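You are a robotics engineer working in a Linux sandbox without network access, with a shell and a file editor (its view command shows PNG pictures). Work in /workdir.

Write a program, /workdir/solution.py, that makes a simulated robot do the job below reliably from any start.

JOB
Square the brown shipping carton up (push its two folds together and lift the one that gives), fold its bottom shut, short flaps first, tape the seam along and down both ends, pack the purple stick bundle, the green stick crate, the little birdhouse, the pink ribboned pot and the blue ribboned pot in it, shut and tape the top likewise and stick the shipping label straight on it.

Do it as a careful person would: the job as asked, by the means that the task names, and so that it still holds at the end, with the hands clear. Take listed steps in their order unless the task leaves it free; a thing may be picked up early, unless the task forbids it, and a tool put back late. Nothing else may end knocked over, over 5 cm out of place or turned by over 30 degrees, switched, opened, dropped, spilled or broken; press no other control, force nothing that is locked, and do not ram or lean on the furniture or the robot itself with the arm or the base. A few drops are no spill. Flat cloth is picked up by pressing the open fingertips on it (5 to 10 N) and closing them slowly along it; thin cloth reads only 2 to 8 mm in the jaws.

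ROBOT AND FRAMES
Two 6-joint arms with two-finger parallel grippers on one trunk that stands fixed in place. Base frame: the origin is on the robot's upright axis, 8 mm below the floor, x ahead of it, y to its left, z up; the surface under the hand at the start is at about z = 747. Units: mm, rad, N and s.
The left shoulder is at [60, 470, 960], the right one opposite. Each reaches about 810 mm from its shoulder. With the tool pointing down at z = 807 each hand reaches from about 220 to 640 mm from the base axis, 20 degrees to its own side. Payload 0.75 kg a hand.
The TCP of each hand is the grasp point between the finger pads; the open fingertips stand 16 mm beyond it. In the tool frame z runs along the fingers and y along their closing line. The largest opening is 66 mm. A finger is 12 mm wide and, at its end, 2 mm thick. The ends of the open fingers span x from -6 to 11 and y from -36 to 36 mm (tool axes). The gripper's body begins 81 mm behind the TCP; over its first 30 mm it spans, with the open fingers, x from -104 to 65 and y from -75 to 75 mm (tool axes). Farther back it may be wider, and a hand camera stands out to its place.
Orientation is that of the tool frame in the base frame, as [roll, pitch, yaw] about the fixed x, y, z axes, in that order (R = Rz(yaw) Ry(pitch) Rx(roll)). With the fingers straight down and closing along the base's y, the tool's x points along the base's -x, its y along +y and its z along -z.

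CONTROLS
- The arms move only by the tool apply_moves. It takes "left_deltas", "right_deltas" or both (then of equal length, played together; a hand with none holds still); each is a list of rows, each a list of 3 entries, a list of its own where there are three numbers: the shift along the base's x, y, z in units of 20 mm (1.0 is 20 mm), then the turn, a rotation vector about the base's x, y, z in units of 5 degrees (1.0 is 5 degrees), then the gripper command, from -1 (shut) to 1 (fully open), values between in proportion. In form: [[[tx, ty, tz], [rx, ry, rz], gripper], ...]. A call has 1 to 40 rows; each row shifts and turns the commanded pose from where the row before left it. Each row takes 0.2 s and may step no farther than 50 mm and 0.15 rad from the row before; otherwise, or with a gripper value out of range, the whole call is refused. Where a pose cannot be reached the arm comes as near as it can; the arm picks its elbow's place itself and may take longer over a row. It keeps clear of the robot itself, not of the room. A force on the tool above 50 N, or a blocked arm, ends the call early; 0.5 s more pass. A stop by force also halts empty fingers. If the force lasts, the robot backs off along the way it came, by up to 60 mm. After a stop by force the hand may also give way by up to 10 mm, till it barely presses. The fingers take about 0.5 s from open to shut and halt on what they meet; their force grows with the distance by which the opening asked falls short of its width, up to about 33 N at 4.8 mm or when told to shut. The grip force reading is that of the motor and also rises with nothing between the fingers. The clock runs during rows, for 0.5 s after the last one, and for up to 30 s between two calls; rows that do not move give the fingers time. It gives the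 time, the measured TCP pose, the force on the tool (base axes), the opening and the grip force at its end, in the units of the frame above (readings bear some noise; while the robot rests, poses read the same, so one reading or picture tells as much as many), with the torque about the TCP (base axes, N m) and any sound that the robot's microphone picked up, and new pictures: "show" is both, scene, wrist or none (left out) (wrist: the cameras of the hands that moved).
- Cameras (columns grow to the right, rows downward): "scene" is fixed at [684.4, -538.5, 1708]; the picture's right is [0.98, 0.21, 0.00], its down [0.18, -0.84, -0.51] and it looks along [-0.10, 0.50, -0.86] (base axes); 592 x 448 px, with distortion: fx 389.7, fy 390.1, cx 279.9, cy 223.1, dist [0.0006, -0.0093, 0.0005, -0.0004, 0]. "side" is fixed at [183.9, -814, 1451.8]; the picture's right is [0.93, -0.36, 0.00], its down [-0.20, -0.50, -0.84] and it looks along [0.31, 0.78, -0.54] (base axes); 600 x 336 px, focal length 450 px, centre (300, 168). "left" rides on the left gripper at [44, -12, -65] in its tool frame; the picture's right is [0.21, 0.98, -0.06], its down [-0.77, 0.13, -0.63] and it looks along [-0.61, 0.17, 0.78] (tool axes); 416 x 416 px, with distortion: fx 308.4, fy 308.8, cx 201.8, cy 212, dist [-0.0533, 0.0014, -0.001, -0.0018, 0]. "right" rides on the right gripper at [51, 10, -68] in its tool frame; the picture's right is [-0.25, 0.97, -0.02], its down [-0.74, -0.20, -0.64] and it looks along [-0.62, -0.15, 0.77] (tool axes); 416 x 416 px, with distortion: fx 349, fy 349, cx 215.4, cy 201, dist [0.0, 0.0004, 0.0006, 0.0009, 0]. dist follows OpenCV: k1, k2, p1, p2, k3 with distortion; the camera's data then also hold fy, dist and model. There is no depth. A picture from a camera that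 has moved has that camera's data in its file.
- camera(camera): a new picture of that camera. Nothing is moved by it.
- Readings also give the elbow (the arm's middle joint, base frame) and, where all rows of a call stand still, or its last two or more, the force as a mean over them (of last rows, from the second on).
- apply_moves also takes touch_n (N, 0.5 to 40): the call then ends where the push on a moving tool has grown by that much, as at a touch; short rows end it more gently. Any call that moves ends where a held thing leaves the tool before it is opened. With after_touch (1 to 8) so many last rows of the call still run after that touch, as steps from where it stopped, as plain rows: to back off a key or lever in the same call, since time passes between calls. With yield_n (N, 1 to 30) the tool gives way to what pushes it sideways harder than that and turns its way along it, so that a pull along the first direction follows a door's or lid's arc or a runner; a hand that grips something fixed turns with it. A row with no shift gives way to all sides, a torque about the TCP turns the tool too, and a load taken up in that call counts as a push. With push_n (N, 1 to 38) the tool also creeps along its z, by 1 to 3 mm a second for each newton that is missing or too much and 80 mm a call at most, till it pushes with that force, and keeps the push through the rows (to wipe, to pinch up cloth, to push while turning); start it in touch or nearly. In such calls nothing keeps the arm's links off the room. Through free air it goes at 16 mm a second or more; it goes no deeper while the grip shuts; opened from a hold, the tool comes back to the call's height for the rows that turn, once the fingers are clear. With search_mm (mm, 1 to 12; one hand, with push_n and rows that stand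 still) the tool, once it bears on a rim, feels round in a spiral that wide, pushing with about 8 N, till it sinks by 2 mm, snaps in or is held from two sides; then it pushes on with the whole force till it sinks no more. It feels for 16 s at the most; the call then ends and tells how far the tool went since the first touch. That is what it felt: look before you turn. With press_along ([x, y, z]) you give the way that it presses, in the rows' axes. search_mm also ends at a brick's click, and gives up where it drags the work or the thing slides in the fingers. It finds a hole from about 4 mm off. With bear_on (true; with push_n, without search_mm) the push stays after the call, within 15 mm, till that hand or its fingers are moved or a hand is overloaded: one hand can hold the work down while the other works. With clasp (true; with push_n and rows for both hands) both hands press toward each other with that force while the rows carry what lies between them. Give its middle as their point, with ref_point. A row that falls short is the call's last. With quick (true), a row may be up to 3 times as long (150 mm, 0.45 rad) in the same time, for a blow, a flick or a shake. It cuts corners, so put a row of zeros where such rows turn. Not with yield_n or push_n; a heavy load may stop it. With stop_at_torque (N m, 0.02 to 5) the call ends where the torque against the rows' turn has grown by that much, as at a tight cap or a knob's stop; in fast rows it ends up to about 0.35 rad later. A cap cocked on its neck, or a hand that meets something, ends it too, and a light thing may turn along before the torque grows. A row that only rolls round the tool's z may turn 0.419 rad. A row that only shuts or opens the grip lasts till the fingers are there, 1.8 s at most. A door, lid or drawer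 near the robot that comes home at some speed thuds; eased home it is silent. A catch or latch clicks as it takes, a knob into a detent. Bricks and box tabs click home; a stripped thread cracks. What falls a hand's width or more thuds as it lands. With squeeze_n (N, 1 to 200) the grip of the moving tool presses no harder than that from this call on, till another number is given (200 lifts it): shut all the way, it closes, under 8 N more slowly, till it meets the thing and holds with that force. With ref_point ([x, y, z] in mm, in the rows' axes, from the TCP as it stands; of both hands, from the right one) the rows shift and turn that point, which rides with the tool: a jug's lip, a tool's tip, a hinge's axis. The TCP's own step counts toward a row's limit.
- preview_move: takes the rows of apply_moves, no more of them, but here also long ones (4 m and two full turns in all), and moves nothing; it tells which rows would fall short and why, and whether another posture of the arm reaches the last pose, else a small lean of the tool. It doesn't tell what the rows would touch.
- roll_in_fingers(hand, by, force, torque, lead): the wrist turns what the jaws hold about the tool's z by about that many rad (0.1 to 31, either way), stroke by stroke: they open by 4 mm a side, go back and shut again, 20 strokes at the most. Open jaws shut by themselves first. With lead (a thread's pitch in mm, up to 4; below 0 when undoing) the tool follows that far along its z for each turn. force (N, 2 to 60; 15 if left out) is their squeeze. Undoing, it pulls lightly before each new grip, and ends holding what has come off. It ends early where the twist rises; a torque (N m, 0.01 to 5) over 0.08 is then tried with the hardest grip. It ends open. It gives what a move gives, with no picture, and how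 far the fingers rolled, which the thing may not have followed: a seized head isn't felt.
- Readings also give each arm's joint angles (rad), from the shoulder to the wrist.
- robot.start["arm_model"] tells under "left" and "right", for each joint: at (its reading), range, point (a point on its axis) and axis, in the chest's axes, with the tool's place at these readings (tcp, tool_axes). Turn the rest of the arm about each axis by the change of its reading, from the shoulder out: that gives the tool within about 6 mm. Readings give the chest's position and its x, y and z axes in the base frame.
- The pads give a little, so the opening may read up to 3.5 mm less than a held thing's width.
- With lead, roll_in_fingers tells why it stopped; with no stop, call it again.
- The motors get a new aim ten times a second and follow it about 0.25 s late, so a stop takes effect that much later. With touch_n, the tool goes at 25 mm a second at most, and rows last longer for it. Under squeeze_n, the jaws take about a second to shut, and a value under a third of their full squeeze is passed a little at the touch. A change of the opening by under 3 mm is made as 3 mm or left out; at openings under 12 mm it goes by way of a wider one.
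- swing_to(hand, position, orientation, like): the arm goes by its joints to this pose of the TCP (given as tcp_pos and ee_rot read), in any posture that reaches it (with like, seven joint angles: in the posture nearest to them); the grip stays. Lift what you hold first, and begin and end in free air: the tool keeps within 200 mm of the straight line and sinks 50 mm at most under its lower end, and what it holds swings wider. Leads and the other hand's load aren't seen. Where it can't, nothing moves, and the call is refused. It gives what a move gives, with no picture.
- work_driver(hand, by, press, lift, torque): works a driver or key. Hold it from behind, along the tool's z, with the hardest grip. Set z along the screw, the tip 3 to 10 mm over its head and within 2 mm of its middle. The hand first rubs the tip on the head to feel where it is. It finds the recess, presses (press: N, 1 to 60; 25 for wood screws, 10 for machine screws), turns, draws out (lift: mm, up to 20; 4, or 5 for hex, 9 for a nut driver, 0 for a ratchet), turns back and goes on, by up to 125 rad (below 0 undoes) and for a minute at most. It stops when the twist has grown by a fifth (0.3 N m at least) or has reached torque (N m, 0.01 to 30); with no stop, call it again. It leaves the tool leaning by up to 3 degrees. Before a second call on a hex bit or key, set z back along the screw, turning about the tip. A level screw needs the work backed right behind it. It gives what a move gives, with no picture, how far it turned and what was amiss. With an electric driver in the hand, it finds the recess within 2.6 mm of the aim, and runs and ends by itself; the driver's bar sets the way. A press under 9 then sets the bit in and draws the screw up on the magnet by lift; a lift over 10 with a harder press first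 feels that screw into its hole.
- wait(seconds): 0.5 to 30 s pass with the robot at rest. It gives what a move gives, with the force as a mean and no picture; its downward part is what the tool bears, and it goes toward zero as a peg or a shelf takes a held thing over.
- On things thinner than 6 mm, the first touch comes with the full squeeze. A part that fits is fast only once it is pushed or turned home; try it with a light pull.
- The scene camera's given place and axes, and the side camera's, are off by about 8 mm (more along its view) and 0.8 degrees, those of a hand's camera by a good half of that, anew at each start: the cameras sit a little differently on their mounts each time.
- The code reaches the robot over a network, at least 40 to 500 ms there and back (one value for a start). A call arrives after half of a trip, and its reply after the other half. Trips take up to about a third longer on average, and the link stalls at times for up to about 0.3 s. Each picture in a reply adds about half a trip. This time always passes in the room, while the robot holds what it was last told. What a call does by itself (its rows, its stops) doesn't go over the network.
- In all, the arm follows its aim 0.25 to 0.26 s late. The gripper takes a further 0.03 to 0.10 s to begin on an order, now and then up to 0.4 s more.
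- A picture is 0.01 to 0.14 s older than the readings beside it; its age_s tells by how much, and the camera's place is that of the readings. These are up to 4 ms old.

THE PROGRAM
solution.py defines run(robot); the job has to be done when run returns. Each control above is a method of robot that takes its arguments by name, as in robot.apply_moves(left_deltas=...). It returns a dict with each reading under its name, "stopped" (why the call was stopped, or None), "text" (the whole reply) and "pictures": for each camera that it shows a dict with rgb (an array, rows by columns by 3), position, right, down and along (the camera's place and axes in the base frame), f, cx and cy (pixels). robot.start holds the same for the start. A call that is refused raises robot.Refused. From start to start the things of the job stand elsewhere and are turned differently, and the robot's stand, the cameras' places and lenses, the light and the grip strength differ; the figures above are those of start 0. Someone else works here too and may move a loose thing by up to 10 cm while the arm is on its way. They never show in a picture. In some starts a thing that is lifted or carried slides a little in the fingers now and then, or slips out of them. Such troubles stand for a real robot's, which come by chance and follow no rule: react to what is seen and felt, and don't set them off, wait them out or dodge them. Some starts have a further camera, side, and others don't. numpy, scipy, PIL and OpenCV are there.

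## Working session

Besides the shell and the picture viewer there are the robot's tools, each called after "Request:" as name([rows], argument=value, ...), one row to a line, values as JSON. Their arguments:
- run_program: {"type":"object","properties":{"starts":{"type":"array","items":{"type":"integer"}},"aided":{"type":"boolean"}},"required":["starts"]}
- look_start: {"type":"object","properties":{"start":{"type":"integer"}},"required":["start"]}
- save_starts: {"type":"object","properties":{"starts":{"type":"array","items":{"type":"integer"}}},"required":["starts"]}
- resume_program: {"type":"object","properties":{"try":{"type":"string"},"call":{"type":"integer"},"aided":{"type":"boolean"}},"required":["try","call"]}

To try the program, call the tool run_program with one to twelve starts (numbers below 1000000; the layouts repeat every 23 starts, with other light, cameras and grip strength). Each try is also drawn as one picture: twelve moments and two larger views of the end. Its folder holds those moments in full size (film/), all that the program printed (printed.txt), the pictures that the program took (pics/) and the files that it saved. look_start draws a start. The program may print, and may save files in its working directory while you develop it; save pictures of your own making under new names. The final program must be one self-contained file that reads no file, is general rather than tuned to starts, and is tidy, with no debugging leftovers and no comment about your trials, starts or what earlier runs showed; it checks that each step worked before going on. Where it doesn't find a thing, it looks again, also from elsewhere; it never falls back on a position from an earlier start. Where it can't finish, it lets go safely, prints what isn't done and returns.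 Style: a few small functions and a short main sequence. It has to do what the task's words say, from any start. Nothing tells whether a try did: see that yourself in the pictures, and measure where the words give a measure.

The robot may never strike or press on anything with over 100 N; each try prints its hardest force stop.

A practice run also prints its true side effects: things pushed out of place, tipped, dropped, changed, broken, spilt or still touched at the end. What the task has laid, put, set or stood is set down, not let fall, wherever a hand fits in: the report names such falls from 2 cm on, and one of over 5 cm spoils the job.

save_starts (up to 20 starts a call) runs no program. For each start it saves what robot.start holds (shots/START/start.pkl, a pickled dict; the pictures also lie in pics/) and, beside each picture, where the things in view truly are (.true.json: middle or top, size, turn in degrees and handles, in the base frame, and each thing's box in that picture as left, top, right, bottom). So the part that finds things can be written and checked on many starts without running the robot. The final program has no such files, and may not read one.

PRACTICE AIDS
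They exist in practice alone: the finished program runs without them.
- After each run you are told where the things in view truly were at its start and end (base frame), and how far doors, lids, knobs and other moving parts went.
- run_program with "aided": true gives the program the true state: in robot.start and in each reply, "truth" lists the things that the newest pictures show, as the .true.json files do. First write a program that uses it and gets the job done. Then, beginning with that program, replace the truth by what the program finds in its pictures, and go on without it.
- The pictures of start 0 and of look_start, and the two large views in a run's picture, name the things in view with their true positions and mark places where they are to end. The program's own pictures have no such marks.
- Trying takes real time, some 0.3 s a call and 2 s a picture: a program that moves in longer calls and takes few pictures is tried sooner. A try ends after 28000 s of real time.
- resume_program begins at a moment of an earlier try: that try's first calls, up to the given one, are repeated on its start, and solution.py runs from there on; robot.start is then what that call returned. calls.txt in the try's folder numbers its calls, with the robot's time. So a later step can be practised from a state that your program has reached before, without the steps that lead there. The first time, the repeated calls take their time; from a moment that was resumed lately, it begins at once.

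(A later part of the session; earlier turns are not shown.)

```bash
cd /workdir && cat src/k_label.py src/f_carry.py
```

```text
# ---------------------------------------------------------------- the label

PEELING = [(-5, 0, 8), (-20, 0, 20), (-45, 0, 40), (-70, 0, 120)]
LAYING = [(14, 0, 90), (14, 0, 55), (7, 0, 35), (3, 0, 20), (1, 0, 7)]
LEAVING = [(-28, 0, 12), (-28, 0, 60)]


def on_front_flap(rig, along):
    return rig.carton.pose @ level(-44, along, LID, 90)


def label_hold(pitch):
    """A hand that pinches the label's free end, about its middle; x leads to the other end."""
    return placed(TIP, -X * 39, turn(Y, pitch) @ axes(X, x=Y))


def dab(rig, spot, along, slants):
    """Presses the left fingertips on the label; returns the way off it."""
    way = rig.choose(rig.left, (pressing(spot(X * along), 40, 8, spot.yaw, *style) for style in product(slants, ROLLS)),
                     ("carton", "other arm"))
    rig.travel({rig.left: way})
    rig.go(rig.left, way[0], speed=50)
    return way[1]


def peel_label(rig):
    right = rig.right
    pick_up(rig, right, "label", [label_hold(pitch) for pitch in (20, 28, 35, 42)])
    feeder = remember(rig, "label", rig.things["label"])
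    right.cargo = grid((-38, 38), (-20, 20), (16, 116))
    rig.go(right, [right.goal + feeder.R @ shift for shift in PEELING], speed=40);log('   peeled',right.width)


def laying(spot):
    return [[spot @ (label_hold(20) + shift) for shift in shifts] for shifts in (LAYING, LEAVING)]


def lay_label(rig):
    """Lays the label along the front flap with the right hand and presses it down with the left; returns its pose."""
    left, right = rig.arms
    spot = max((on_front_flap(rig, along) for along in (0, 20, 35, 50)), key=lambda spot: min(right.trace(laying(spot))[0], 0.1))
    lay, leave = laying(spot)
    park(rig, left)
    peel_label(rig)
    rig.travel({right: [lay, leave]})
    rig.go(right, lay, speed=40);probe(rig,'laid')
    right.unload()
    rig.go(left, dab(rig, spot, 38, (30, 15)))
    lift = dab(rig, spot, 3, (30, 15))
    rig.go(right, Step(right.goal + Z * 3, 9), None, None, leave, speed=30)
    park(rig, right)
    rig.go(left, lift)
    return spot


def label_on_lid(rig):
    """The pose in which the label is seen on the front flap, or None."""
    flap = on_front_flap(rig, 0)
    label, fit = locate(view_carton(rig, rig.carton, rig.arms), "label", flap, Block(flap, (240, 120, 50)));seen_log(rig,'label',label,fit);log('   on lid',ints((flap.inv@label).p),(flap.inv@label).yaw)
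    park(rig, *rig.arms)
    return label if fit > 0.6 else None


def stick_label(rig):
    """Sticks the label on, unless it is there, presses its free end down and makes sure that it lies straight."""
    rig.go(rig.left, dab(rig, label_on_lid(rig) or lay_label(rig), -38, (45, 55, 30)))
    label = label_on_lid(rig)
    expect(label, "the label is not on the carton")
    expect(abs((on_front_flap(rig, 0).inv @ label).yaw) < 10, "the label is not straight")


# ---------------------------------------------------------------- handling loose things

SHUTTING, ROLLS = [None, 0, 0, 0, 0], (1, -1)
TILTS, SKEWS = (0, 15, -15, 30, -30, 42, -42, 52, -52), (0, 7, -7, 15, -15, 30, -30)
# The height at which each good is held, and the turn after which it can be held alike.
GOODS = {"purple stick bundle": (21, 180), "green stick crate": (27, 180), "little birdhouse": (42, 90),
         "pink ribboned pot": (48, 20), "blue ribboned pot": (48, 20)}
GUN_GRIP = placed(TIP, vec(-31, -17, -6), axes(-Z, X))
# The fingers slant in toward the gun's roll, and come level to the label's free end.
# Fingers that lean much farther than this touch a surface with their smooth backs, not with their pads.
GRIPPING_SLANT = 39
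LEAD_INS = {"tape gun": vec(-18, 0, 80), "label": vec(-45, 0, 2)}


def pad(side, opening=OPEN):
    """The end of one finger's pad, in the tool frame."""
    return TIP + Y * side * opening / 2


def pressing(spot, opening, force, heading, slant, roll):
    """The way of a hand that bears on a spot with its fingertips and leaves; it leans toward a heading."""
    touch = placed(TIP - X * roll * min(slant / 6, 6), spot, turn(Z, heading) @ turn(Y, slant) @ axes(-Z, -X * roll))
    return [[Step(touch + Z * 35, opening), touch, Step(touch, None, -Z * force)], [touch, touch + Z * 35]]


def braced(rig, arm, way, speed, push=1):
    """Leads one arm along a way, pausing at each step, while the other stays and takes up the sideways push."""
    other = rig.other(arm)
    for step in steps_of(way):
        force = step.force * push
        rig.move({arm: Step(step.to, step.grip, force), other: Step(other.aim, None, other.force * Z - force * (X + Y))}, speed)


def approach(rig, name, plan):
    """Brings hands to the start of the ways planned for a thing's pose, anew if things have moved; returns the ways."""
    for _ in range(4):
        before = dict(rig.things)
        ways = plan(before[name])
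        rig.travel(ways)
        views = [snap(rig, arm) for arm in ways]
        if max(apart(see(rig, one, views), before[one]) for one in {name, *strays(rig, views)}) < 15:
            ways = {arm: carried_along(way, rig.things[name] @ before[name].inv) for arm, way in ways.items()}
            rig.travel(ways)
            return ways
    raise Trouble(f"the {name} does not stay in its place")


def carried_along(way, motion):
    if isinstance(way, (list, tuple)):
        return [carried_along(leg, motion) for leg in way]
    step = Step.of(way)
    return Step(step.to and motion @ step.to, step.grip, motion.R @ step.force)


def reaching(name, pose, hold):
    """The way of a hand to its hold on a thing."""
    before = hold + LEAD_INS.get(name, Z * 25 - hold.R[:, 2] * 55)
    return [Step(pose @ before, np.clip(THINGS[name].widths[1] + 20, 30, OPEN)), Step(pose @ hold)]


def holding(name, tilt):
    return Pose(Z * (GOODS[name][0] - abs(tilt) / 7), turn(Y, tilt) @ DOWN)


def holds(name, tilt, skew=0):
    """The poses of a hand on a thing, in the thing's frame; it may be askew as far as the open jaws allow."""
    if name not in GOODS:
        return [GUN_GRIP, GUN_GRIP @ Pose(-X * 8, turn(Z, 180))] * (tilt == skew == 0)
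    step, width = GOODS[name][1], 2 * THINGS[name].blocks[0].half[1]
    fits = abs(skew) <= min(OPEN - width, step / 2)
    return [Pose(R=turn(Z, angle + skew)) @ holding(name, tilt) for angle in range(0, 360, step) if fits]


def access(rig, arm, name, pose, tilt, blocks):
    return max(rig.leeway(arm, reaching(name, pose, hold), blocks) for hold in holds(name, tilt))


def close_in(rig, arm, name, hold):
    """Leads open fingers round a thing, with a last look from half way."""
    def halfway():
        before, grip = reaching(name, rig.things[name], hold)
        rig.go(arm, before.to.toward(grip.to, 0.42), speed=60)
        rig.settle(arm)

    if name in GOODS:
        halfway()
        pose, fit, _ = fit_thing([snap(rig, arm)], name, [rig.things[name]]);log('   closer %.2f'%fit,(pose.p-rig.things[name].p)@arm.pose.R[:,:2])
        expect(apart(pose, rig.things[name]) < 15, f"the {name} is not where it was")
        remember(rig, name, pose)
        halfway()
    rig.go(arm, rig.things[name] @ hold, speed=50);centred_log(rig,arm,name)
    expect(np.linalg.norm(arm.pose.p - arm.goal.p) < 9, f"a finger has met the {name}")
    rig.settle(arm)


def pick_up(rig, arm, name, grips):
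    """Grips a thing with the first of these poses in its own frame that the hand has room for."""
    def plan(pose):
        return {arm: rig.choose(arm, (reaching(name, pose, hold) for hold in grips), [name])}

    grip = approach(rig, name, plan)[arm][-1].to
    hold = rig.things[name].inv @ grip
    close_in(rig, arm, name, hold)
    rig.go(arm, SHUTTING);log(rig.robot.n,'grip',name,arm.name,arm.width)
    least, most = THINGS[name].widths
    expect(least <= arm.width <= most, f"the fingers did not shut on the {name} as they should")
    arm.held, arm.hold, arm.load = name, hold, (THINGS[name].kg, hold.inv(X * 10))
    arm.cargo = np.vstack([block.outline(-1, 1) for block in solids(name, hold.inv)])
    del rig.room[name]


def lifting(rig, arm, pose):
    """The way up of a hand with its load. Held level, the gun would sag in the fingers, so it is tipped on its head first."""
    def tipped(pitch, roll):
        gun = pose @ placed(arm.hold.p, arm.hold.p, turn(X - 0.6 * Z, roll) @ turn(Y, pitch)) @ arm.hold
        return gun + Z * (grip(arm.cargo)[:, 2].min() - gun(arm.cargo)[:, 2].min())

    grip = pose @ arm.hold
    if arm.held not in GOODS:
        ways = ([*(tipped(*part * angles) for part in (0, 0.3, 0.65, 1)), tipped(*angles) + Z * 60]
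                for angles in grid((40, 33, 27, 21, 15), (30, -30, 0), (0,))[:, :2])
        with suppress(Trouble):
            return rig.choose(arm, ways, ["table"], -4, -6)
    return [grip + Z * 15, grip + Z * 70]


def hoist(rig, arm):
    rig.go(arm, lifting(rig, arm, rig.things[arm.held]), speed=80)


def lower(rig, arm, grip, wider):
    """Sets down what a hand holds and opens the fingers by so much; returns where the thing then stands."""
    name, pose = arm.held, grip @ arm.hold.inv
    rig.go(arm, Step(grip + -Z, None, -2 * Z), speed=40)
    arm.unload()
    rig.go(arm, Step(grip, min(arm.width + wider, OPEN)), None, None)
    return remember(rig, name, pose)


def set_down(rig, arm, pose):
    """Carries what a hand holds to a pose on the table and leaves it there."""
    name, hold = arm.held, arm.hold
    way = lifting(rig, arm, pose)[::-1]
    rig.travel({arm: way})
    rig.go(arm, way, speed=80)
    lower(rig, arm, pose @ hold, 25)
    rig.go(arm, reaching(name, pose, hold)[0].to, speed=80)
    see(rig, name, [snap(rig, arm)])
```

```bash
cd /workdir && cat src/c_rig.py
```

```text
# ---------------------------------------------------------------- moving

class Rig:
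    """The robot with both arms, moved in true poses, and what it knows of the table."""

    def __init__(self, robot):
        self.robot, self.room, self.things, self.packed, self.heard = robot, {}, {}, {}, []
        self.table = self.flat_place = self.places = self.carton = self.bound_for = self.gun_home = None
        self.sags = deque(SAGS)
        self.left, self.right = self.arms = Arm("left", robot.start), Arm("right", robot.start)

    def note(self, reply):
        self.heard += re.findall(r"heard:.*", reply["text"])
        for arm in self.arms:
            arm.read(reply)
            arm.sure &= f"{arm.name} hand out of reach" not in reply["text"]
        return reply

    def play(self, tracks):
        """Runs lists of (joint angles, opening, force), one entry a row; an arm without a list keeps its aim."""
        count, done = len(next(iter(tracks.values()))), 0
        tracks = {arm: tracks.get(arm, [arm.row] * count) for arm in self.arms}
        while done < count:
            rows = {arm.name + "_deltas": [arm.rows_to(*entry) for entry in track[done:done + 40]]
                    for arm, track in tracks.items()}
            stopped = self.note(self.robot.apply_moves(**rows))["stopped"]
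            if not stopped:
                done += 40
                continue
            for arm in self.arms:
                arm.restart()
            expect("left the tool" in stopped, stopped)
            for arm in self.arms:
                if arm.held and f"{arm.name} hand" in stopped:
                    self.lose(arm)
            done = min(done + int(re.search(r"\d+|$", stopped)[0] or 40) - 1, count - 1)

    def lose(self, arm):
        name = arm.held
        if name in self.things:
            now = arm.pose @ arm.hold.inv;log('lost at',ints(now.p-self.things[name].p))
            remember(self, name, level(*now.p[:2], self.things[name].p[2], now.yaw))
        arm.unload()
        raise Trouble(f"the {name} slipped from the fingers")

    def move(self, ways, speed=130, rate=32):
        """Leads each arm along its way, step by step in time with the other."""
        tracks = {arm: [arm.row] for arm in ways}
        for stage in zip(*map(steps_of, ways.values())):
            stage = dict(zip(ways, stage))
            seconds = max(arm.seconds(tracks[arm][-1], step, speed, rate) for arm, step in stage.items())
            for arm, step in stage.items():
                tracks[arm] += arm.leg(tracks[arm][-1], step, max(1, int(np.ceil(seconds / ROW_SECONDS - 0.01))))
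        self.play(self.smooth(tracks))

    @staticmethod
    def smooth(tracks):
        """Splits the rows that are too long."""
        out = {arm: [] for arm in tracks}
        for k in range(1, len(next(iter(tracks.values())))):
            parts = int(max(stride(t[k - 1][0], t[k][0]) for t in tracks.values())) + 1
            for arm, t in tracks.items():
                out[arm] += [(q, *t[k][1:]) for q in np.linspace(t[k - 1][0], t[k][0], parts + 1)[1:]]
        return out

    def go(self, arm, *way, **pace):
        self.move({arm: way}, **pace)

    def both(self, ways, **pace):
        self.move(dict(zip(self.arms, ways)), **pace)

    def settle(self, *arms, within=1.5):
        """In free air, trims the commands until the hands are at their aims."""
        for _ in range(4):
            off = [arm for arm in arms if np.linalg.norm(arm.pose.p - arm.goal.p) > within]
            if not off:
                return
            for arm in off:
                arm.correct()
            self.play({arm: [arm.row] for arm in off})
            arms = [arm for arm in arms if arm.sure];settle_log(self,off,_)

    def swing(self, arm, aim, command):
        """Tells the robot an arm's posture and command outright, where rows only tell changes."""
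        with suppress(self.robot.Refused):
            self.note(self.robot.swing_to(hand=arm.name, position=command.p.tolist(),
                                          orientation=Rotation.from_matrix(command.R).as_euler("xyz").tolist(),
                                          like=np.insert(aim * arm.signs, 2, 0).tolist()))
            arm.aim, arm.command, arm.sure = aim, command, True
        if np.abs(arm.motors - aim).max() > 0.25:
            arm.restart()
            raise Trouble(f"the {arm.name} arm does not take the posture that it needs")

    def other(self, arm):
        return self.arms[arm is self.left]

    def blocks(self, arm, without=()):
        """What is in an arm's way."""
        other = self.other(arm)
        room = {**self.room, "other arm": [Cloud(other.body(other.aim, other.grip))]}
        return [block for name, blocks in room.items() if name not in without for block in blocks]

    @staticmethod
    def leeway(arm, way, blocks, needed=-15):
        """The least room along a way, in mm: to the blocks, and to the arm's limits at 100 mm a radian."""
        if np.linalg.norm(steps_of(way)[0].to(-Z * HAND) - arm.mount) > REACH + 15:
            return -np.inf
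        least, rows = arm.trace(way)
        if 100 * least < needed:
            return 100 * least - 100
        return min(100 * least, clearance(np.vstack([arm.body(*row) for row in rows]), blocks))

    def choose(self, arm, ways, without=(), enough=15, least=-8):
        """The first of the ways with enough leeway, else the one with the most."""
        blocks, best = self.blocks(arm, without), None
        for way in ways:
            leeway = self.leeway(arm, way, blocks, least)
            if leeway > least:
                least, best = leeway, way
            if leeway >= enough:
                break
        if best is None:
            raise Trouble(f"the {arm.name} arm has no room for its work")
        return best

    def route(self, arm, goal, opening):
        """Postures that lead the arm through free air to a goal."""
        blocks, chance = self.blocks(arm), np.random.default_rng(0)
        parts = np.linspace(0, 1, 8 + int(2 * stride(arm.aim, goal)))[:, None]
        bulges = np.hstack([np.interp(parts, (0, 0.1, 0.5, 0.9, 1), row) for row in np.eye(5)[1:4]])
        line = arm.aim + (goal - arm.aim) * np.interp(parts, (0, 0.1, 0.9, 1), (0, 0.04, 0.96, 1))
        best, detour, route = -np.inf, np.zeros((3, 6)), line
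        for trial in range(150):
            bends = -vec(0, 0.1, 0, 0, 0, 0) * trial + np.zeros((3, 1))
            if trial > 6:
                bends = 0.9 * detour + chance.normal(0, chance.uniform(0.03, 0.3), (3, 6)) * (1, 1, 1, 1, 0, 1)
            way = np.clip(line + bulges @ bends, np.minimum(JOINT_MIN + 0.1, line), np.maximum(JOINT_MAX - 0.1, line))
            points = np.array([arm.body(q, opening) for q in way])
            room = np.minimum(clearance(points, blocks), [100 * slack(q) + 30 for q in way])
            wanted = np.min([room[k] - 3 + 0.2 * np.abs(points - points[k]).max((1, 2)) for k in (0, -1)], 0)
            spare = (room - np.minimum(wanted, 30)).min()
            if spare > best:
                best, detour, route = spare, bends, way
            if best >= -trial / 10:
                return route
        if best < -22:
            raise Trouble(f"the {arm.name} arm finds no free way")
        return route

    def follow(self, arm, goal, opening):
        route = self.route(arm, goal, max(opening, arm.grip))
        self.play(self.smooth({arm: [arm.row] + [(q, opening, Z * 0) for q in route]}))

    def flip_wrist(self, arm, goal):
        """Bends the wrist the other way, high over the arm's own side; rows cannot lead it through straight."""
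        bent = max(arm.aim, goal, key=lambda q: q[4])
        before, after = (vec(0.3 * bent[0], -0.2, 1.95, np.copysign(1.5, bent[3]), np.copysign(0.17, q[4]), 0.9 * bent[5])
                         for q in (arm.aim, goal))
        self.follow(arm, before, arm.grip)
        self.swing(arm, after, forward(after)[0] + arm.mount)

    def travel(self, ways):
        """Takes the arms through free air to the first steps of their ways, in postures that suit the rest."""
        for arm, way in ways.items():
            goal, opening = arm.trace(way)[1][0]
            if goal[4] * arm.aim[4] < 0:
                self.flip_wrist(arm, goal)
            self.follow(arm, goal, opening)
            if not arm.sure or np.abs(arm.motors - goal).max() > 0.5 or apart(arm.pose, arm.goal) > 18:
                self.swing(arm, goal, arm.command)
        self.settle(*ways)
```

```bash
cd /workdir && for s in 58 60 65; do echo "== $s"; awk '/MARK.* 7/{f=1} f' runs/115_start$s/log.txt | cut -c1-190 | head -48; done
```

```text
== 58
== 60
== 65
```

```bash
cd /workdir && cat dev.py | cut -c1-220; grep -n -i mark runs/115_start60/log.txt | tail -3
```

```text
"""practice helpers: loads src/*.py into one namespace, adds logging and truth"""
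import sys,glob,pickle,builtins,time,traceback
for _f in sorted(glob.glob('/workdir/src/*.py')): exec(compile(open(_f).read(),_f,'exec'))
np.set_printoptions(precision=1,suppress=True,linewidth=200)
_log=None
def log(*a):
    global _log
    if _log is None: _log=open('log.txt','w')
    builtins.print(*a,file=_log,flush=True)
DOWN=axes(-Z,-X)
T={}
HALT=[1];KEEP=[1]
class Halt(Exception): pass
def halting(f):
    def g(robot):
        try: f(robot)
        except (Halt,Trouble) as e: log('HALT',repr(e),[l.lineno for l in traceback.extract_tb(e.__traceback__)])
    return g
class Spy:
    def __init__(s,robot): s._r=robot;s.start=robot.start;s.Refused=robot.Refused;s.n=0;s.upd(robot.start);s.last=robot.start
    def upd(s,r):
        for x in r.get('truth') or []: T[x['name'].replace('brown shipping carton ','').replace('brown shipping ','')]=dict(x,n=s.n)
    def __getattr__(s,k):
        def f(**kw):
            try: r=getattr(s._r,k)(**kw)
            except s.Refused as e: log('REFUSED',k,e,np.degrees(kw.get('like',0)),[np.degrees(s.last[a+'_joint angles']) for a in('left','right')],s.last['text'][-600:]);raise
            s.n+=1;s.upd(r)
            if 'clock' in r: s.last=r
            if r.get('stopped'):
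                log('!! STOP call',s.n,r['stopped'][:110])
                if HALT and 'force' in r['stopped']: raise Halt()
            for l in r['text'].split('\n'):
                if any(w in l.lower() for w in('sound','heard','thud','click','micro','short','reach')): log('  ~',s.n,l[:150])
            if k=='camera' and KEEP: pickle.dump(dict(pic=r['pictures'][kw['camera']],read={a:b for a,b in s.last.items() if a not in('pictures','arm_model','truth')},T=dict(T)),open(f"c{s.n:03d}_{kw['camera']}.pkl",'wb'
            return r
        return f
def short(k): return ''.join(w[0] for w in k.split())
def state(rig,tag='',*pics):
    for p in pics: rig.robot.camera(camera=p)
    c=T.get('carton',{});n=rig.robot.n
    log('##',n,tag,[int(x) for x in c.get('centre',[])],c.get('yaw'),c.get('tilt'),'' if c.get('n')==n else '?',' '.join(f"{short(k)}={v['now']:.0f}{'' if v['n']==n else '?'}" for k,v in sorted(T.items(),key=lambda kv:kv
def rep(rig,tag='',*arms):
    for a in arms or rig.arms:
        log('  ',rig.robot.n,tag,a.name,a.pose.p,'err',a.pose.p-a.goal.p,'dq',np.degrees(a.motors-a.aim),'w',a.width,'F',rig.robot.last[a.name+'_contact_force'])
CAL={(19,'left'):([.4,-.6,0,-1.8,-1,2.2],[-.7,1.2,-4.3]),(19,'right'):([.2,.4,-.7,-.8,1.1,1.],[1.9,0,-1.0]),(5,'left'):([.7,.4,-.3,-2.2,.9,3],[4.3,2.1,1.7]),(5,'right'):([.2,0,.1,-1.5,3.4,-.4],[11.7,3.3,.4]),(3,'left'):(
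def setup(robot,s=None):
    rig=Rig(Spy(robot))
    for a in rig.arms:
        if s is not None: a.offsets=np.radians(CAL[s,a.name][0]);a.base=Pose(a.mount+CAL[s,a.name][1])
        if robot.start[a.name+'_grip_force']>15: a.grip=0
    return rig
class FakeRobot:
    """kinematics only"""
    class Refused(Exception): pass
    def __init__(s,n):
        import json
        s.start=pickle.load(open(f'/workdir/shots/{n}/start.pkl','rb'));tr=[]
        for f in sorted(glob.glob(f'/workdir/shots/{n}/pics/*.true.json')):
            d=json.load(open(f));tr+=d if isinstance(d,list) else d['things']
        s.start['truth']=tr;s.fake=True
    def __getattr__(s,k):
        return lambda **kw:dict(s.start,stopped=None,text='',truth=[])
def dry(run,n):
    import os;os.makedirs('/tmp/dry',exist_ok=True);os.chdir('/tmp/dry')
    def note(self,reply):
        self.reply=reply
        for a in self.arms: a.motors=a.aim.copy()
        return reply
    def swing(self,arm,aim,command): arm.aim,arm.command,arm.sure=aim,command,True;arm.motors=aim.copy()
    Rig.note=note;Rig.swing=swing
    try: run(FakeRobot(n))
    finally: print(open('log.txt').read())
def qs(rig,tag=''): log('   q',tag,*[np.degrees(a.aim).round() for a in rig.arms])
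def thing(k): 
    t=T[k];log('   T',k,t['n'],t['centre'],t.get('yaw'),t.get('tilt'),t.get('handles',''),t.get('foot_top_z'))
PROBE=['side']
def probe(rig,tag=''):
    if isinstance(rig.robot._r,FakeRobot): return qs(rig,tag)
    if PROBE:
        state(rig,tag,*PROBE);log('      err',*[(a.pose.p-a.goal.p).round() for a in rig.arms],[a.width for a in rig.arms])
def steps(rig,ways,**k):
    for st in zip(*ways.values()): rig.move({a:[s] for a,s in zip(ways,st)},**k);probe(rig)
FLIP=[False]
def mark(rig,tag='',**extra):
    n=rig.robot.n;log('== mark',n,tag)
    pickle.dump(dict(rig={k:v for k,v in vars(rig).items() if k not in('robot','reply')},T=dict(T),extra=extra),open(f'mark{n}.pkl','wb'))
def resume(robot,tr,n,s='*'):
    d=pickle.load(open(glob.glob(f'/workdir/runs/{tr:03d}_start{s}/mark{n}.pkl')[0],'rb'));T.update(d['T'])
    if isinstance(robot,FakeRobot): robot.start['truth']=[]
    rig=Rig.__new__(Rig);vars(rig).update(d['rig']);rig.robot=Spy(robot);rig.robot.n=n;rig.heard=[];vars(rig).setdefault('sags',deque(SAGS))
    if rig.table and not hasattr(rig,'places'): height=rig.table.pose.p[2];exec(re.search(r'rig.places = .*\n.*',open('/workdir/src/e_sight.py').read())[0])
    return rig,d['extra']
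TN={'flat carton':'carton','tape gun':'red tape gun','label':'shipping label'}
def ints(v): return str(np.round(v).astype(int).tolist()).replace(',','')
def seen_log(rig,name,pose,fit,tag=""):
    t=T.get(TN.get(name,name));e=''
    if t and 'centre' in t:
        if name=='flat carton' and 'gauge' not in T: T['gauge']=dict(g=pose.p-t['centre']+Z*1.8)
        e='err '+ints((pose.p-t['centre']-T['gauge']['g'])[:2+(name=='label')])
    log(rig.robot.n,'saw'+tag,name,ints(pose.p),round(pose.yaw),'%.2f'%fit,e)
def carton_log(rig,guess,box,fit,views,tag=""):
    n=rig.robot.n;log(n,"near %.2f"%fit) if tag else log(n,'box',ints(box.pose.p),'moved',ints((box.pose.p-guess.pose.p)[:2]),'%.0f'%(box.pose@guess.pose.inv).yaw,'shear %.0f'%box.shear,ints(box.upper),'%.2f'%fit,len(vie
    if 'gauge' in T and views and not tag:
        W=[t['centre']+T['gauge']['g'] for k,t in T.items() if (k=='carton' or k.endswith('wall')) and t['n']>n-12]
        log('     true',*[f"{short(k)}={v['now']:.0f}" for k,v in sorted(T.items(),key=lambda kv:kv[0].split()[1:]+['blfr'.find(kv[0][0])*'x']) if 'now' in v and abs(v['now'])>1.5 and short(k) not in('lw','rw')],'walls o
    ims=[]
    for v in views:
        im=v.rgb.copy();cv2.drawContours(im,cv2.findContours(silhouette(v,box.panels()),cv2.RETR_LIST,cv2.CHAIN_APPROX_NONE)[0],-1,(0,255,0),1);ims.append(im)
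    if ims: cv2.imwrite(f'box{n:04d}.jpg',np.hstack(ims)[...,::-1]);pickle.dump((views,guess,box),open(f'box{n:04d}.pkl','wb'))
def keep(rig,V,spots): pickle.dump(dict(V=V,T=T,arms=rig.arms,spots=spots),open('survey.pkl','wb'))
def fake(rig): return isinstance(rig.robot._r,FakeRobot)
def gun_in_hand(rig):
    if fake(rig) or 'gauge' not in T: return
    rig.robot.camera(camera='right');g=T['red tape gun'];P=(rig.right.pose@GUN_GRIP.inv).inv;c,h=P(np.array([g['centre'],g['handles'][0]])+T['gauge']['g']);d=c-h
    log('      gun',g['n']==rig.robot.n,'centre',ints(c),'dip %.0f swing %.0f'%(np.degrees(np.arctan2(d[2],d[0])),np.degrees(np.arctan2(d[1],d[0]))-10.4))
def stowed_log(rig,arm,name):
    if fake(rig) or 'gauge' not in T: return
    rig.robot.camera(camera=arm.name);t=T[name];log('   stowed',t['n']==rig.robot.n,ints(t['centre']+T['gauge']['g']-rig.things[name].p),'tilt',t.get('tilt'))
def job(rig,first=0,last=99):
    for k,(what,step) in list(enumerate(JOB))[first:last]:
        t=time.time();persist(rig,step,rig.arms);mark(rig,f'{k} {what} %.0fs clock %.0f'%(time.time()-t,rig.robot.last['clock']))
def blind():
    """dry runs: kinematics only, things are where they are thought to be"""
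    g=globals()
    def note(self,reply):
        self.reply=reply
        for a in self.arms: a.motors=a.aim.copy();a.width=a.grip or 21
        self.heard=['rip']
        return reply
    def swing(self,arm,aim,command): arm.aim,arm.command,arm.sure=aim,command,True;arm.motors=aim.copy()
    Rig.note=note;Rig.swing=swing;g['snap']=lambda rig,arm:None;g['probe']=lambda *a:0;g['see']=lambda rig,name,views=():rig.things[name]
    g['fit_carton']=lambda v,b,l:(b,1);g['fit_thing']=lambda v,n,s:(s[0],1,1);g['locate']=lambda v,n,s,r:(s,1);g['seen_log']=lambda *a:0;g['carton_log']=lambda rig,a,b,f,v,t=0:t or len(v) in(2,4) or log('   views',len(v)
    for k in THINGS: THINGS[k]=THINGS[k]._replace(widths=(-1,99))
def trouble_log(rig):
    e=sys.exc_info()[1];TROUBLES.append(e)
    log('TROUBLE',e,[l.name+str(l.lineno) for l in traceback.extract_tb(e.__traceback__)][1:]);rig.robot.camera(camera='scene');mark(rig,'trouble')
    if len(TROUBLES)>MOST[0]: raise Halt()
TROUBLES=[];MOST=[5]
View.opening=66
def stepwise():
    """braced moves step by step with forces logged"""
    g=globals();old=g['braced']
    def braced(rig,arm,way,*a,**pace):
        for step in steps_of(way):
            old(rig,arm,step,*a,**pace);probe(rig);log('      err F',*[ints(rig.robot.last[a.name+'_contact_force']) for a in rig.arms])
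    g['braced']=braced
def dump(rig,x): pickle.dump(x,open(f'dump{rig.robot.n}.pkl','wb'))

def centred_log(rig,arm,name):
    if fake(rig): return
    e=(arm.pose.p-arm.goal.p)@arm.pose.R
    if name not in GOODS: return log('   lag',e)
    pose,fit,_=fit_thing([View(arm.camera, rig.robot.camera(camera=arm.name)["pictures"][arm.name])],name,[rig.things[name]]);log('   lag',e,'centred %.1f'%arm.pose.inv(pose.p)[1])
SETTLE=[]
def settle_log(rig,off,k):
    if k==0: SETTLE.clear()
    a=off[0];SETTLE.append(ints(np.degrees(a.motors-a.aim)[:5]*10))
    if k==3 and np.linalg.norm(a.pose.p-a.goal.p)>3: log('   unsettled',rig.robot.n,a.name,ints(a.pose.p-a.goal.p),*SETTLE)
def tape_watch():
    """logs the true carton and roller after each braced step with the gun"""
    g=globals();old=g['braced']
    def braced(rig,arm,way,*a,**pace):
        if arm.held!='tape gun': return old(rig,arm,way,*a,**pace)
        for step in steps_of(way):
            old(rig,arm,step,*a,**pace);rig.robot.camera(camera='scene');B=rig.carton.pose.inv;G=T['gauge']['g'];c=T['carton'];u=T['red tape gun']
            P=(rig.right.pose@GUN_GRIP.inv).inv;cc,h=P(np.array([u['centre'],u['handles'][0]])+G);d=cc-h
            log('     w',rig.robot.n,'roller',ints(B(arm.pose(arm.contact))-Z*LID),'gun',ints(cc),'dip %.0f sw %.0f'%(np.degrees(np.arctan2(d[2],d[0])),np.degrees(np.arctan2(d[1],d[0]))-10.4),
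                'box',ints(B(c['centre']+G)),c.get('yaw'),c.get('tilt'),c['n']==rig.robot.n,'left',ints(B(rig.left.pose.p)-Z*LID),'F',*[ints(B.R@rig.robot.last[a.name+'_contact_force']) for a in rig.arms],'ff',*[ints(B.R
    g['braced']=braced
198:== mark 1087 trouble
207:== mark 1146 trouble
217:== mark 1210 trouble
```

```bash
cd /workdir && for s in 58 60 65; do echo "== $s"; awk '/== mark [0-9]+ 7/{f=1} f' runs/115_start$s/log.txt | grep -v '  true' | cut -c1-330 | head -42; done
```

```text
== 58
== mark 1004 7 shutting and taping its top 356s clock 2008
1018 saw label [366 -75 843] 142 0.00 err [-299 348 29]
   on lid [0 0 0] 2.7296994601911356e-16
1026 saw label [657 -420 817] 3 0.97 err [-8 3 3]
   lag [1.  1.  0.7]
1030 grip label right 1.2
   peeled 0.0
REFUSED swing_to it found no way there; nothing moved [  8.5 -11.5   0.  111.7  85.9   9.7 -26.2] [array([  9.6, -23.8,   0. , 110. ,   0.8,  95.6,   9.8]), array([  8.8, -11.4,   0. , 111.6, -93.8,  10.2, 153.4])] 415, 0.0, 1.92, 0.014, 1.669, 0.171]
left_elbow: [-5.9, 481.1, 1259.0]
right_tcp_pos: [548.1, -430.6, 1179.6]
right_ee_rot: [1.765, 0.552, 1.644]
right_contact_force: [1.0, -1.7, -4.3]
right_wrist_torque: [0.0, 0.02, 0.4]
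right_grip_width: 0.0
right_grip_force: 33.3
right_joint angles: [0.154, -0.199, 0.0, 1.948, -1.637, 0.178, 2.677]
right_elbow: [59.1, -470.1, 1266.0]
left joints allow a turn about the tool's z of: [3.142, -2.793]
right joints allow a turn about the tool's z of: [0.349, -5.76]
chest position: [-0.1, -0.0, 959.9]
chest axes: [[1.0, 0.0, 0.0], [0.0, 1.0, 0.0], [0.0, 0.0, 1.0]]
TROUBLE the right arm does not take the posture that it needs ['stick_label68', 'lay_label47', 'travel169', 'flip_wrist162', 'swing94']
== mark 1033 trouble
1046 saw label [655 -418 816] 5 0.99 err [-6 3 1]
1068 box [394 -41 791] moved [0 -1] 0 shear 0 [90 90 90 90] 0.98 4
1083 saw label [367 -76 843] 142 0.00 err [-295 345 29]
   on lid [0 0 0] 3.16666134753358e-16
1093 saw label [655 -418 816] 5 0.99 err [-6 3 2]
   lag [ 1.1 -1.1 -0.4]
1097 grip label right 4.3
TROUBLE the fingers did not shut on the label as they should ['stick_label68', 'lay_label46', 'peel_label30', 'pick_up108', 'expect23']
== mark 1098 trouble
1122 box [394 -41 791] moved [0 0] 0 shear 0 [90 90 90 90] 0.98 4
1138 saw label [367 -76 843] 142 0.00 err [-299 344 29]
   on lid [0 0 0] -4.81076913861049e-15
1151 saw label [657 -418 817] 5 0.99 err [-8 2 3]
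   lag [-1.5  1.9 -0.8]
1159 grip label right 0.0
TROUBLE the right arm cannot reach [ 537. -428.  948.] ['stick_label68', 'lay_label46', 'peel_label33', 'go69', 'move55', 'leg270']
== mark 1160 trouble
TROUBLE a hand could not put its load down ['expect23']
== mark 1171 trouble
== 60
== mark 1000 7 shutting and taping its top 401s clock 2201
1016 saw label [377 -91 839] 145 0.00 err [-229 299 29]
   on lid [0 0 0] 3.925332935806662e-15
1025 saw label [603 -387 809] -8 0.98 err [-3 3 -2]
   lag [-0.5  1.5  0.1]
1030 grip label right 5.2
TROUBLE the fingers did not shut on the label as they should ['stick_label68', 'lay_label46', 'peel_label30', 'pick_up108', 'expect23']
== mark 1031 trouble
1055 box [403 -56 787] moved [0 -1] 0 shear 0 [90 90 90 90] 0.96 4
1070 saw label [377 -92 839] 145 0.00 err [-228 298 29]
   on lid [0 0 0] 1.0258999612309706e-14
1082 saw label [604 -387 808] -8 0.99 err [-2 3 -2]
   lag [ 0.1  0.2 -0.9]
1086 grip label right 4.8
TROUBLE the fingers did not shut on the label as they should ['stick_label68', 'lay_label46', 'peel_label30', 'pick_up108', 'expect23']
== mark 1087 trouble
1111 box [402 -55 787] moved [-1 1] 0 shear 0 [90 90 90 90] 0.96 4
1129 saw label [377 -91 839] 145 0.00 err [-230 299 29]
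   on lid [0 0 0] 7.730230948960912e-15
1141 saw label [605 -388 807] -8 0.98 err [-1 2 -3]
   lag [-0.6  0.7 -0.1]
1145 grip label right 4.4
TROUBLE the fingers did not shut on the label as they should ['stick_label68', 'lay_label46', 'peel_label30', 'pick_up108', 'expect23']
== mark 1146 trouble
1173 box [403 -56 787] moved [1 -1] -0 shear 0 [90 90 90 90] 0.96 4
1187 saw label [377 -92 839] 145 0.00 err [-220 299 30]
   on lid [0 0 0] 1.3937623862644898e-14
1199 saw label [593 -385 810] -10 0.98 err [-5 6 0]
1204 saw+ label [595 -389 807] -10 0.95 err [-3 2 -2]
   lag [-0.3  0.7  0.6]
1209 grip label right 4.1
TROUBLE the fingers did not shut on the label as they should ['stick_label68', 'lay_label46', 'peel_label30', 'pick_up108', 'expect23']
== mark 1210 trouble
HALT Trouble('the fingers did not shut on the label as they should') [16, 6, 121, 58, 68, 46, 30, 108, 23]
== 65
== mark 1116 7 shutting and taping its top 416s clock 2408
1133 saw label [366 -78 847] 141 0.00 err [-310 249 29]
   on lid [0 0 0] -8.350072829524706e-15
1144 saw label [668 -327 818] -9 0.99 err [-7 0 0]
   lag [0.2 0.2 0.4]
1148 grip label right 4.9
TROUBLE the fingers did not shut on the label as they should ['stick_label68', 'lay_label46', 'peel_label30', 'pick_up108', 'expect23']
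== mark 1149 trouble
1174 box [393 -44 794] moved [0 0] -0 shear 0 [90 90 90 90] 0.96 4
1190 saw label [366 -78 847] 141 0.00 err [-312 247 29]
   on lid [0 0 0] -8.761896436618951e-15
1200 saw label [671 -325 818] -9 0.99 err [-7 1 0]
   lag [2.  0.4 0. ]
1204 grip label right 0.0
   peeled 0.0
1244 saw label [365 -74 847] 141 0.87 err [-2 -2 0]
   on lid [4 -3 0] -0.012025297385293237
== mark 1249 8 sticking the label on 203s clock 2734
== mark 1251 9 putting the gun back 2s clock 2739
```

```bash
cd /workdir; grep -h "grip label" runs/1[01]*/log.txt runs/09*/log.txt | awk '{print $5}' | tr '\n' ' '; echo; grep -n '"label"' src/e_sight.py; sed -n 1026,1032p runs/115_start60/calls.txt | cut -c1-200; ls runs/115_start60/pics | tail -22 | tr '\n' ' '
```

```text
0.2 0.0 0.0 0.3 0.0 0.0 0.3 0.2 0.0 1.2 4.3 0.0 0.0 5.2 4.8 4.4 4.1 0.0 0.8 4.9 0.0 0.2 0.3 4.6 5.5 5.3 0.0 0.4 0.0 
115:    "label": Thing("white, maybe pale", [grid((-56, 56), (-37, 37), (0,))], 180,
180:        pose, fit, _ = fit_thing(views, name, [last], 2 * (name == "label"));seen_log(rig,name,pose,fit)
1026 2269.4 s apply_moves
1027 2270.4 s apply_moves
1028 2272.2 s apply_moves
1029 2273.2 s apply_moves
1030 2275.2 s apply_moves
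1031 2275.5 s camera
1032 2276.8 s apply_moves
911_left.json 911_left.png 915_left.json 915_left.png 919_right.json 919_right.png 923_right.json 923_right.png 929_left.json 929_left.png 931_right.json 931_right.png 940_left.json 940_left.png 944_left.json 944_left.png 978_right.json 978_right.png 981_right.json 981_right.png 988_right.json 988_right.png 
```

```bash
cd /workdir && sed -n 1,150p src/e_sight.py
```

```text
# ---------------------------------------------------------------- finding things

# Colours by the logarithms of red and of blue over green.
COLOURS = {"grey": (0, 0), "table": (-0.22, 0.13), "pale": (0.05, -0.15), "brown": (0.2, -0.3), "purple": (0.6, 0.75), "green": (-0.42, -0.7),
           "pink": (0.95, 0.47), "blue": (-0.75, 0.58), "red": (0.78, -0.05)}
SHADES = [*COLOURS, "white", "dark"]
CARDBOARD = "brown or pale, maybe purple green pink blue"


def balance(camera, views):
    """Takes a camera's grey from its own fingers, the only part of its pictures that is always dark."""
    pictures = np.array([view.rgb for view in views if view.camera is camera])
    brightest = pictures.max((0, 3))
    fingers = ndimage.binary_erosion(brightest < cv2.threshold(brightest, 0, 1, cv2.THRESH_OTSU)[0], iterations=5)
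    camera.grey = pictures[:, fingers].mean((0, 1))


@lru_cache(64)
def classified(view):
    """Each pixel's place in the list of shades; the camera's own fingers count as dark."""
    rgb = (cv2.GaussianBlur(view.rgb, (0, 0), 0.6) / view.camera.grey + 0.03).astype(np.float32)
    tint = np.log(rgb[..., ::2] / rgb[..., 1:2])
    nearest = np.argmin([((tint - colour) ** 2).sum(-1) for colour in COLOURS.values()], 0)
    dark = ndimage.binary_opening((nearest == 0) & (rgb[..., 1] < 1.9), iterations=2)
    white = cv2.morphologyEx(np.uint8((nearest <= 1) & (rgb[..., 0] > 2.6)), cv2.MORPH_CLOSE, np.ones((7, 7)))
    tool = view.camera.arm.pose_at(view.motors)
    fingers = silhouette(view, [tool(finger_points(view.opening, side)[:30]) for side in (1, -1)])
    return np.select([fingers > 0, white > 0, dark], [SHADES.index(shade) for shade in ("dark", "white", "dark")], nearest)


@lru_cache(64)
def evidence(view, colour):
    """From 1 where a pixel has one of these colours to -1 where not; the dark robot may hide anything."""
    sure = colour.partition("maybe")[0]
    votes = np.float32([1 if shade in sure else 0 if shade in colour + "dark" else -1 for shade in SHADES])
    return cv2.GaussianBlur(votes[classified(view)], (0, 0), 1.2)


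def silhouette(view, parts):
    canvas = np.zeros(view.rgb.shape[:2], np.uint8)
    for part in parts:
        corners = (np.clip(view.project(part), -3000, 3000) * 16).astype(np.int32)
        cv2.fillConvexPoly(canvas, cv2.convexHull(corners), 1, shift=4)
    return canvas


def support(views, colour, parts):
    """How many pixels speak for a body of these convex parts, less those that speak against it."""
    masks = [silhouette(view, parts) for view in views]
    return sum(cv2.mean(evidence(view, colour), mask)[0] * cv2.countNonZero(mask) for view, mask in zip(views, masks))


def likeness(views, colour, parts):
    """From 0 to 1: how well a body's outline fits the patch of its colour."""
    hits, misses = 0, 30
    for view in views:
        votes, inside = evidence(view, colour), silhouette(view, parts)
        around = cv2.dilate(inside, np.ones((21, 21))) > inside
        hits += votes[inside > 0].clip(0).sum()
        misses += votes[around].clip(0).sum() - votes[inside > 0].clip(None, 0).sum()
    return hits / (hits + misses)


def climb(score, start, steps, rounds=(1, -0.5, 0.3)):
    """The best values near the start; those with no step stay."""
    values, steps = np.array(start, float), np.diag(steps)[np.flatnonzero(steps)]
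    for size in rounds:
        simplex = np.eye(len(steps) + 1)[:, 1:] * size
        values = values + minimize(lambda x: -score(values + x @ steps), simplex[0], method="Nelder-Mead",
                                   options=dict(initial_simplex=simplex, xatol=abs(size) / 8, fatol=np.inf)).x @ steps
    return values


def level(x, y, z, yaw):
    return Pose((x, y, z), turn(Z, yaw))


def chart(views, colour, height):
    """Spots 5 mm apart on a level, and the mean evidence of a colour at each."""
    spots = grid(np.arange(100, 900, 5), np.arange(-700, 700, 5), (height,)).reshape(160, 280, 3)
    total, weights = np.zeros((160, 280)), 0.05
    for view in views:
        votes = view.sample(evidence(view, colour), spots)
        steepness = ((view.pose.p[2] - height) / np.linalg.norm(view.pose.p - spots, axis=-1)) ** 4
        total, weights = total + votes * steepness, weights + np.abs(votes) * steepness
    return spots, total / weights


def showing(views, point, most=8):
    """The views that show a point best."""
    return sorted(views, key=lambda view: (np.abs(view.project(point) / view.camera.size - 0.5).max() > 0.5,
                                           unit(point - view.pose.p)[2]))[:most]


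def disc(x, y, z, radius):
    return Block(Pose((x, y, z)), (2 * radius, 2 * radius, 0), radius).outline(0)


def upright(*size, radius=0):
    return [Block(Pose(Z * size[2] / 2), size, radius)]


# A thing's telling colour and the convex parts that have it, the turn that leaves them alike, its solid shape,
# the least and most width in the fingers, the height of its frame above the table, and its weight.
Thing = namedtuple("Thing", "colour parts symmetry blocks widths height kg", defaults=(None, 0, 0.03))
THINGS = {
    "flat carton": Thing("brown or pale", [np.vstack([grid(span, (cut - 289.5, -50), (1, 13)), grid(span, (119.5 - cut,), (1, 7))])
                                   for span, cut in (((-47, 47), 0), ((-134, 134), 4))], 180,
                         [Block(Pose((0, -85, 6)), (272, 412, 12))]),
    "tape gun": Thing("red or pink", [disc(36, 8.5, 24, 37.4), grid((-151, -25), (-28, -8), (-12, 12))], 360,
                      [Block(Pose((36, 8.5, 0)), (110, 110, 56), 55), Block(Pose((-88, -18, 0)), (126, 24, 30)),
                       Block(level(112, -33, 0, -32), (92, 36, 56), 12)], (16, 28), 29, 0.3),
    "label": Thing("white, maybe pale", [grid((-56, 56), (-37, 37), (0,))], 180,
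                   [Block(Pose((10, 0, -38)), (130, 110, 76))], (-1, 3), 75),
    "purple stick bundle": Thing("purple", [grid((13 * end, 55 * end), (-15, 15), (1, 23)) for end in (1, -1)], 180,
                                 upright(112, 30, 24), (20, 42)),
    "green stick crate": Thing("green", [grid((x, 36), (y, 22), (4, 31)) * (end, end, 1) for x, y in ((-36, 13), (27, -22))
                                         for end in (1, -1)], 180, upright(74, 48, 32), (40, 54)),
    "little birdhouse": Thing("green", [np.vstack([grid((0,), (-23, 23), (62,)), grid((x,), (-23, 23), (42,))])
                                        for x in (-23, 23)], 180, upright(50, 48, 62), (30, 56)),
    "pink ribboned pot": Thing("pink", [disc(0, 0, 57, 21)], 1, upright(50, 50, 61, radius=24), (40, 55)),
    "blue ribboned pot": Thing("blue", [disc(0, 0, 57, 21)], 1, upright(50, 50, 61, radius=24), (40, 55))}


# Where the carton is worked on; there the arms have the reach and the strength for it.
Places = namedtuple("Places", "upturned lying upright")


def solids(name, pose):
    return [Block(pose @ block.pose, 2 * block.half, block.radius) for block in THINGS[name].blocks]


def fit_thing(views, name, starts, climbing=0):
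    """The pose of a thing near one of these that suits the views best, how well it fits and how plainly they show it."""
    def score(values):
        return support(seen, colour, [level(*values)(part) for part in parts])

    colour, parts, symmetry = THINGS[name][:3]
    middle = np.mean(parts[0], 0)
    seen = showing(views, starts[0](middle))
    rough = max((climb(score, (*start.p, start.yaw), (8, 8, 0, 12), [2]) for start in starts), key=score)
    *place, yaw = climb(score, rough, (4, 4, climbing, 3))
    pose = level(*place, yaw - symmetry * np.round((yaw - starts[0].yaw) / symmetry))
    shown = sum(np.abs(view.sample(evidence(view, colour), pose([(parts[0] + middle) / 2]))).mean() for view in seen)
    return pose, likeness(seen, colour, [pose(part) for part in parts]), min(shown, 1)


def locate(views, name, guess, region, climbing=0):
```

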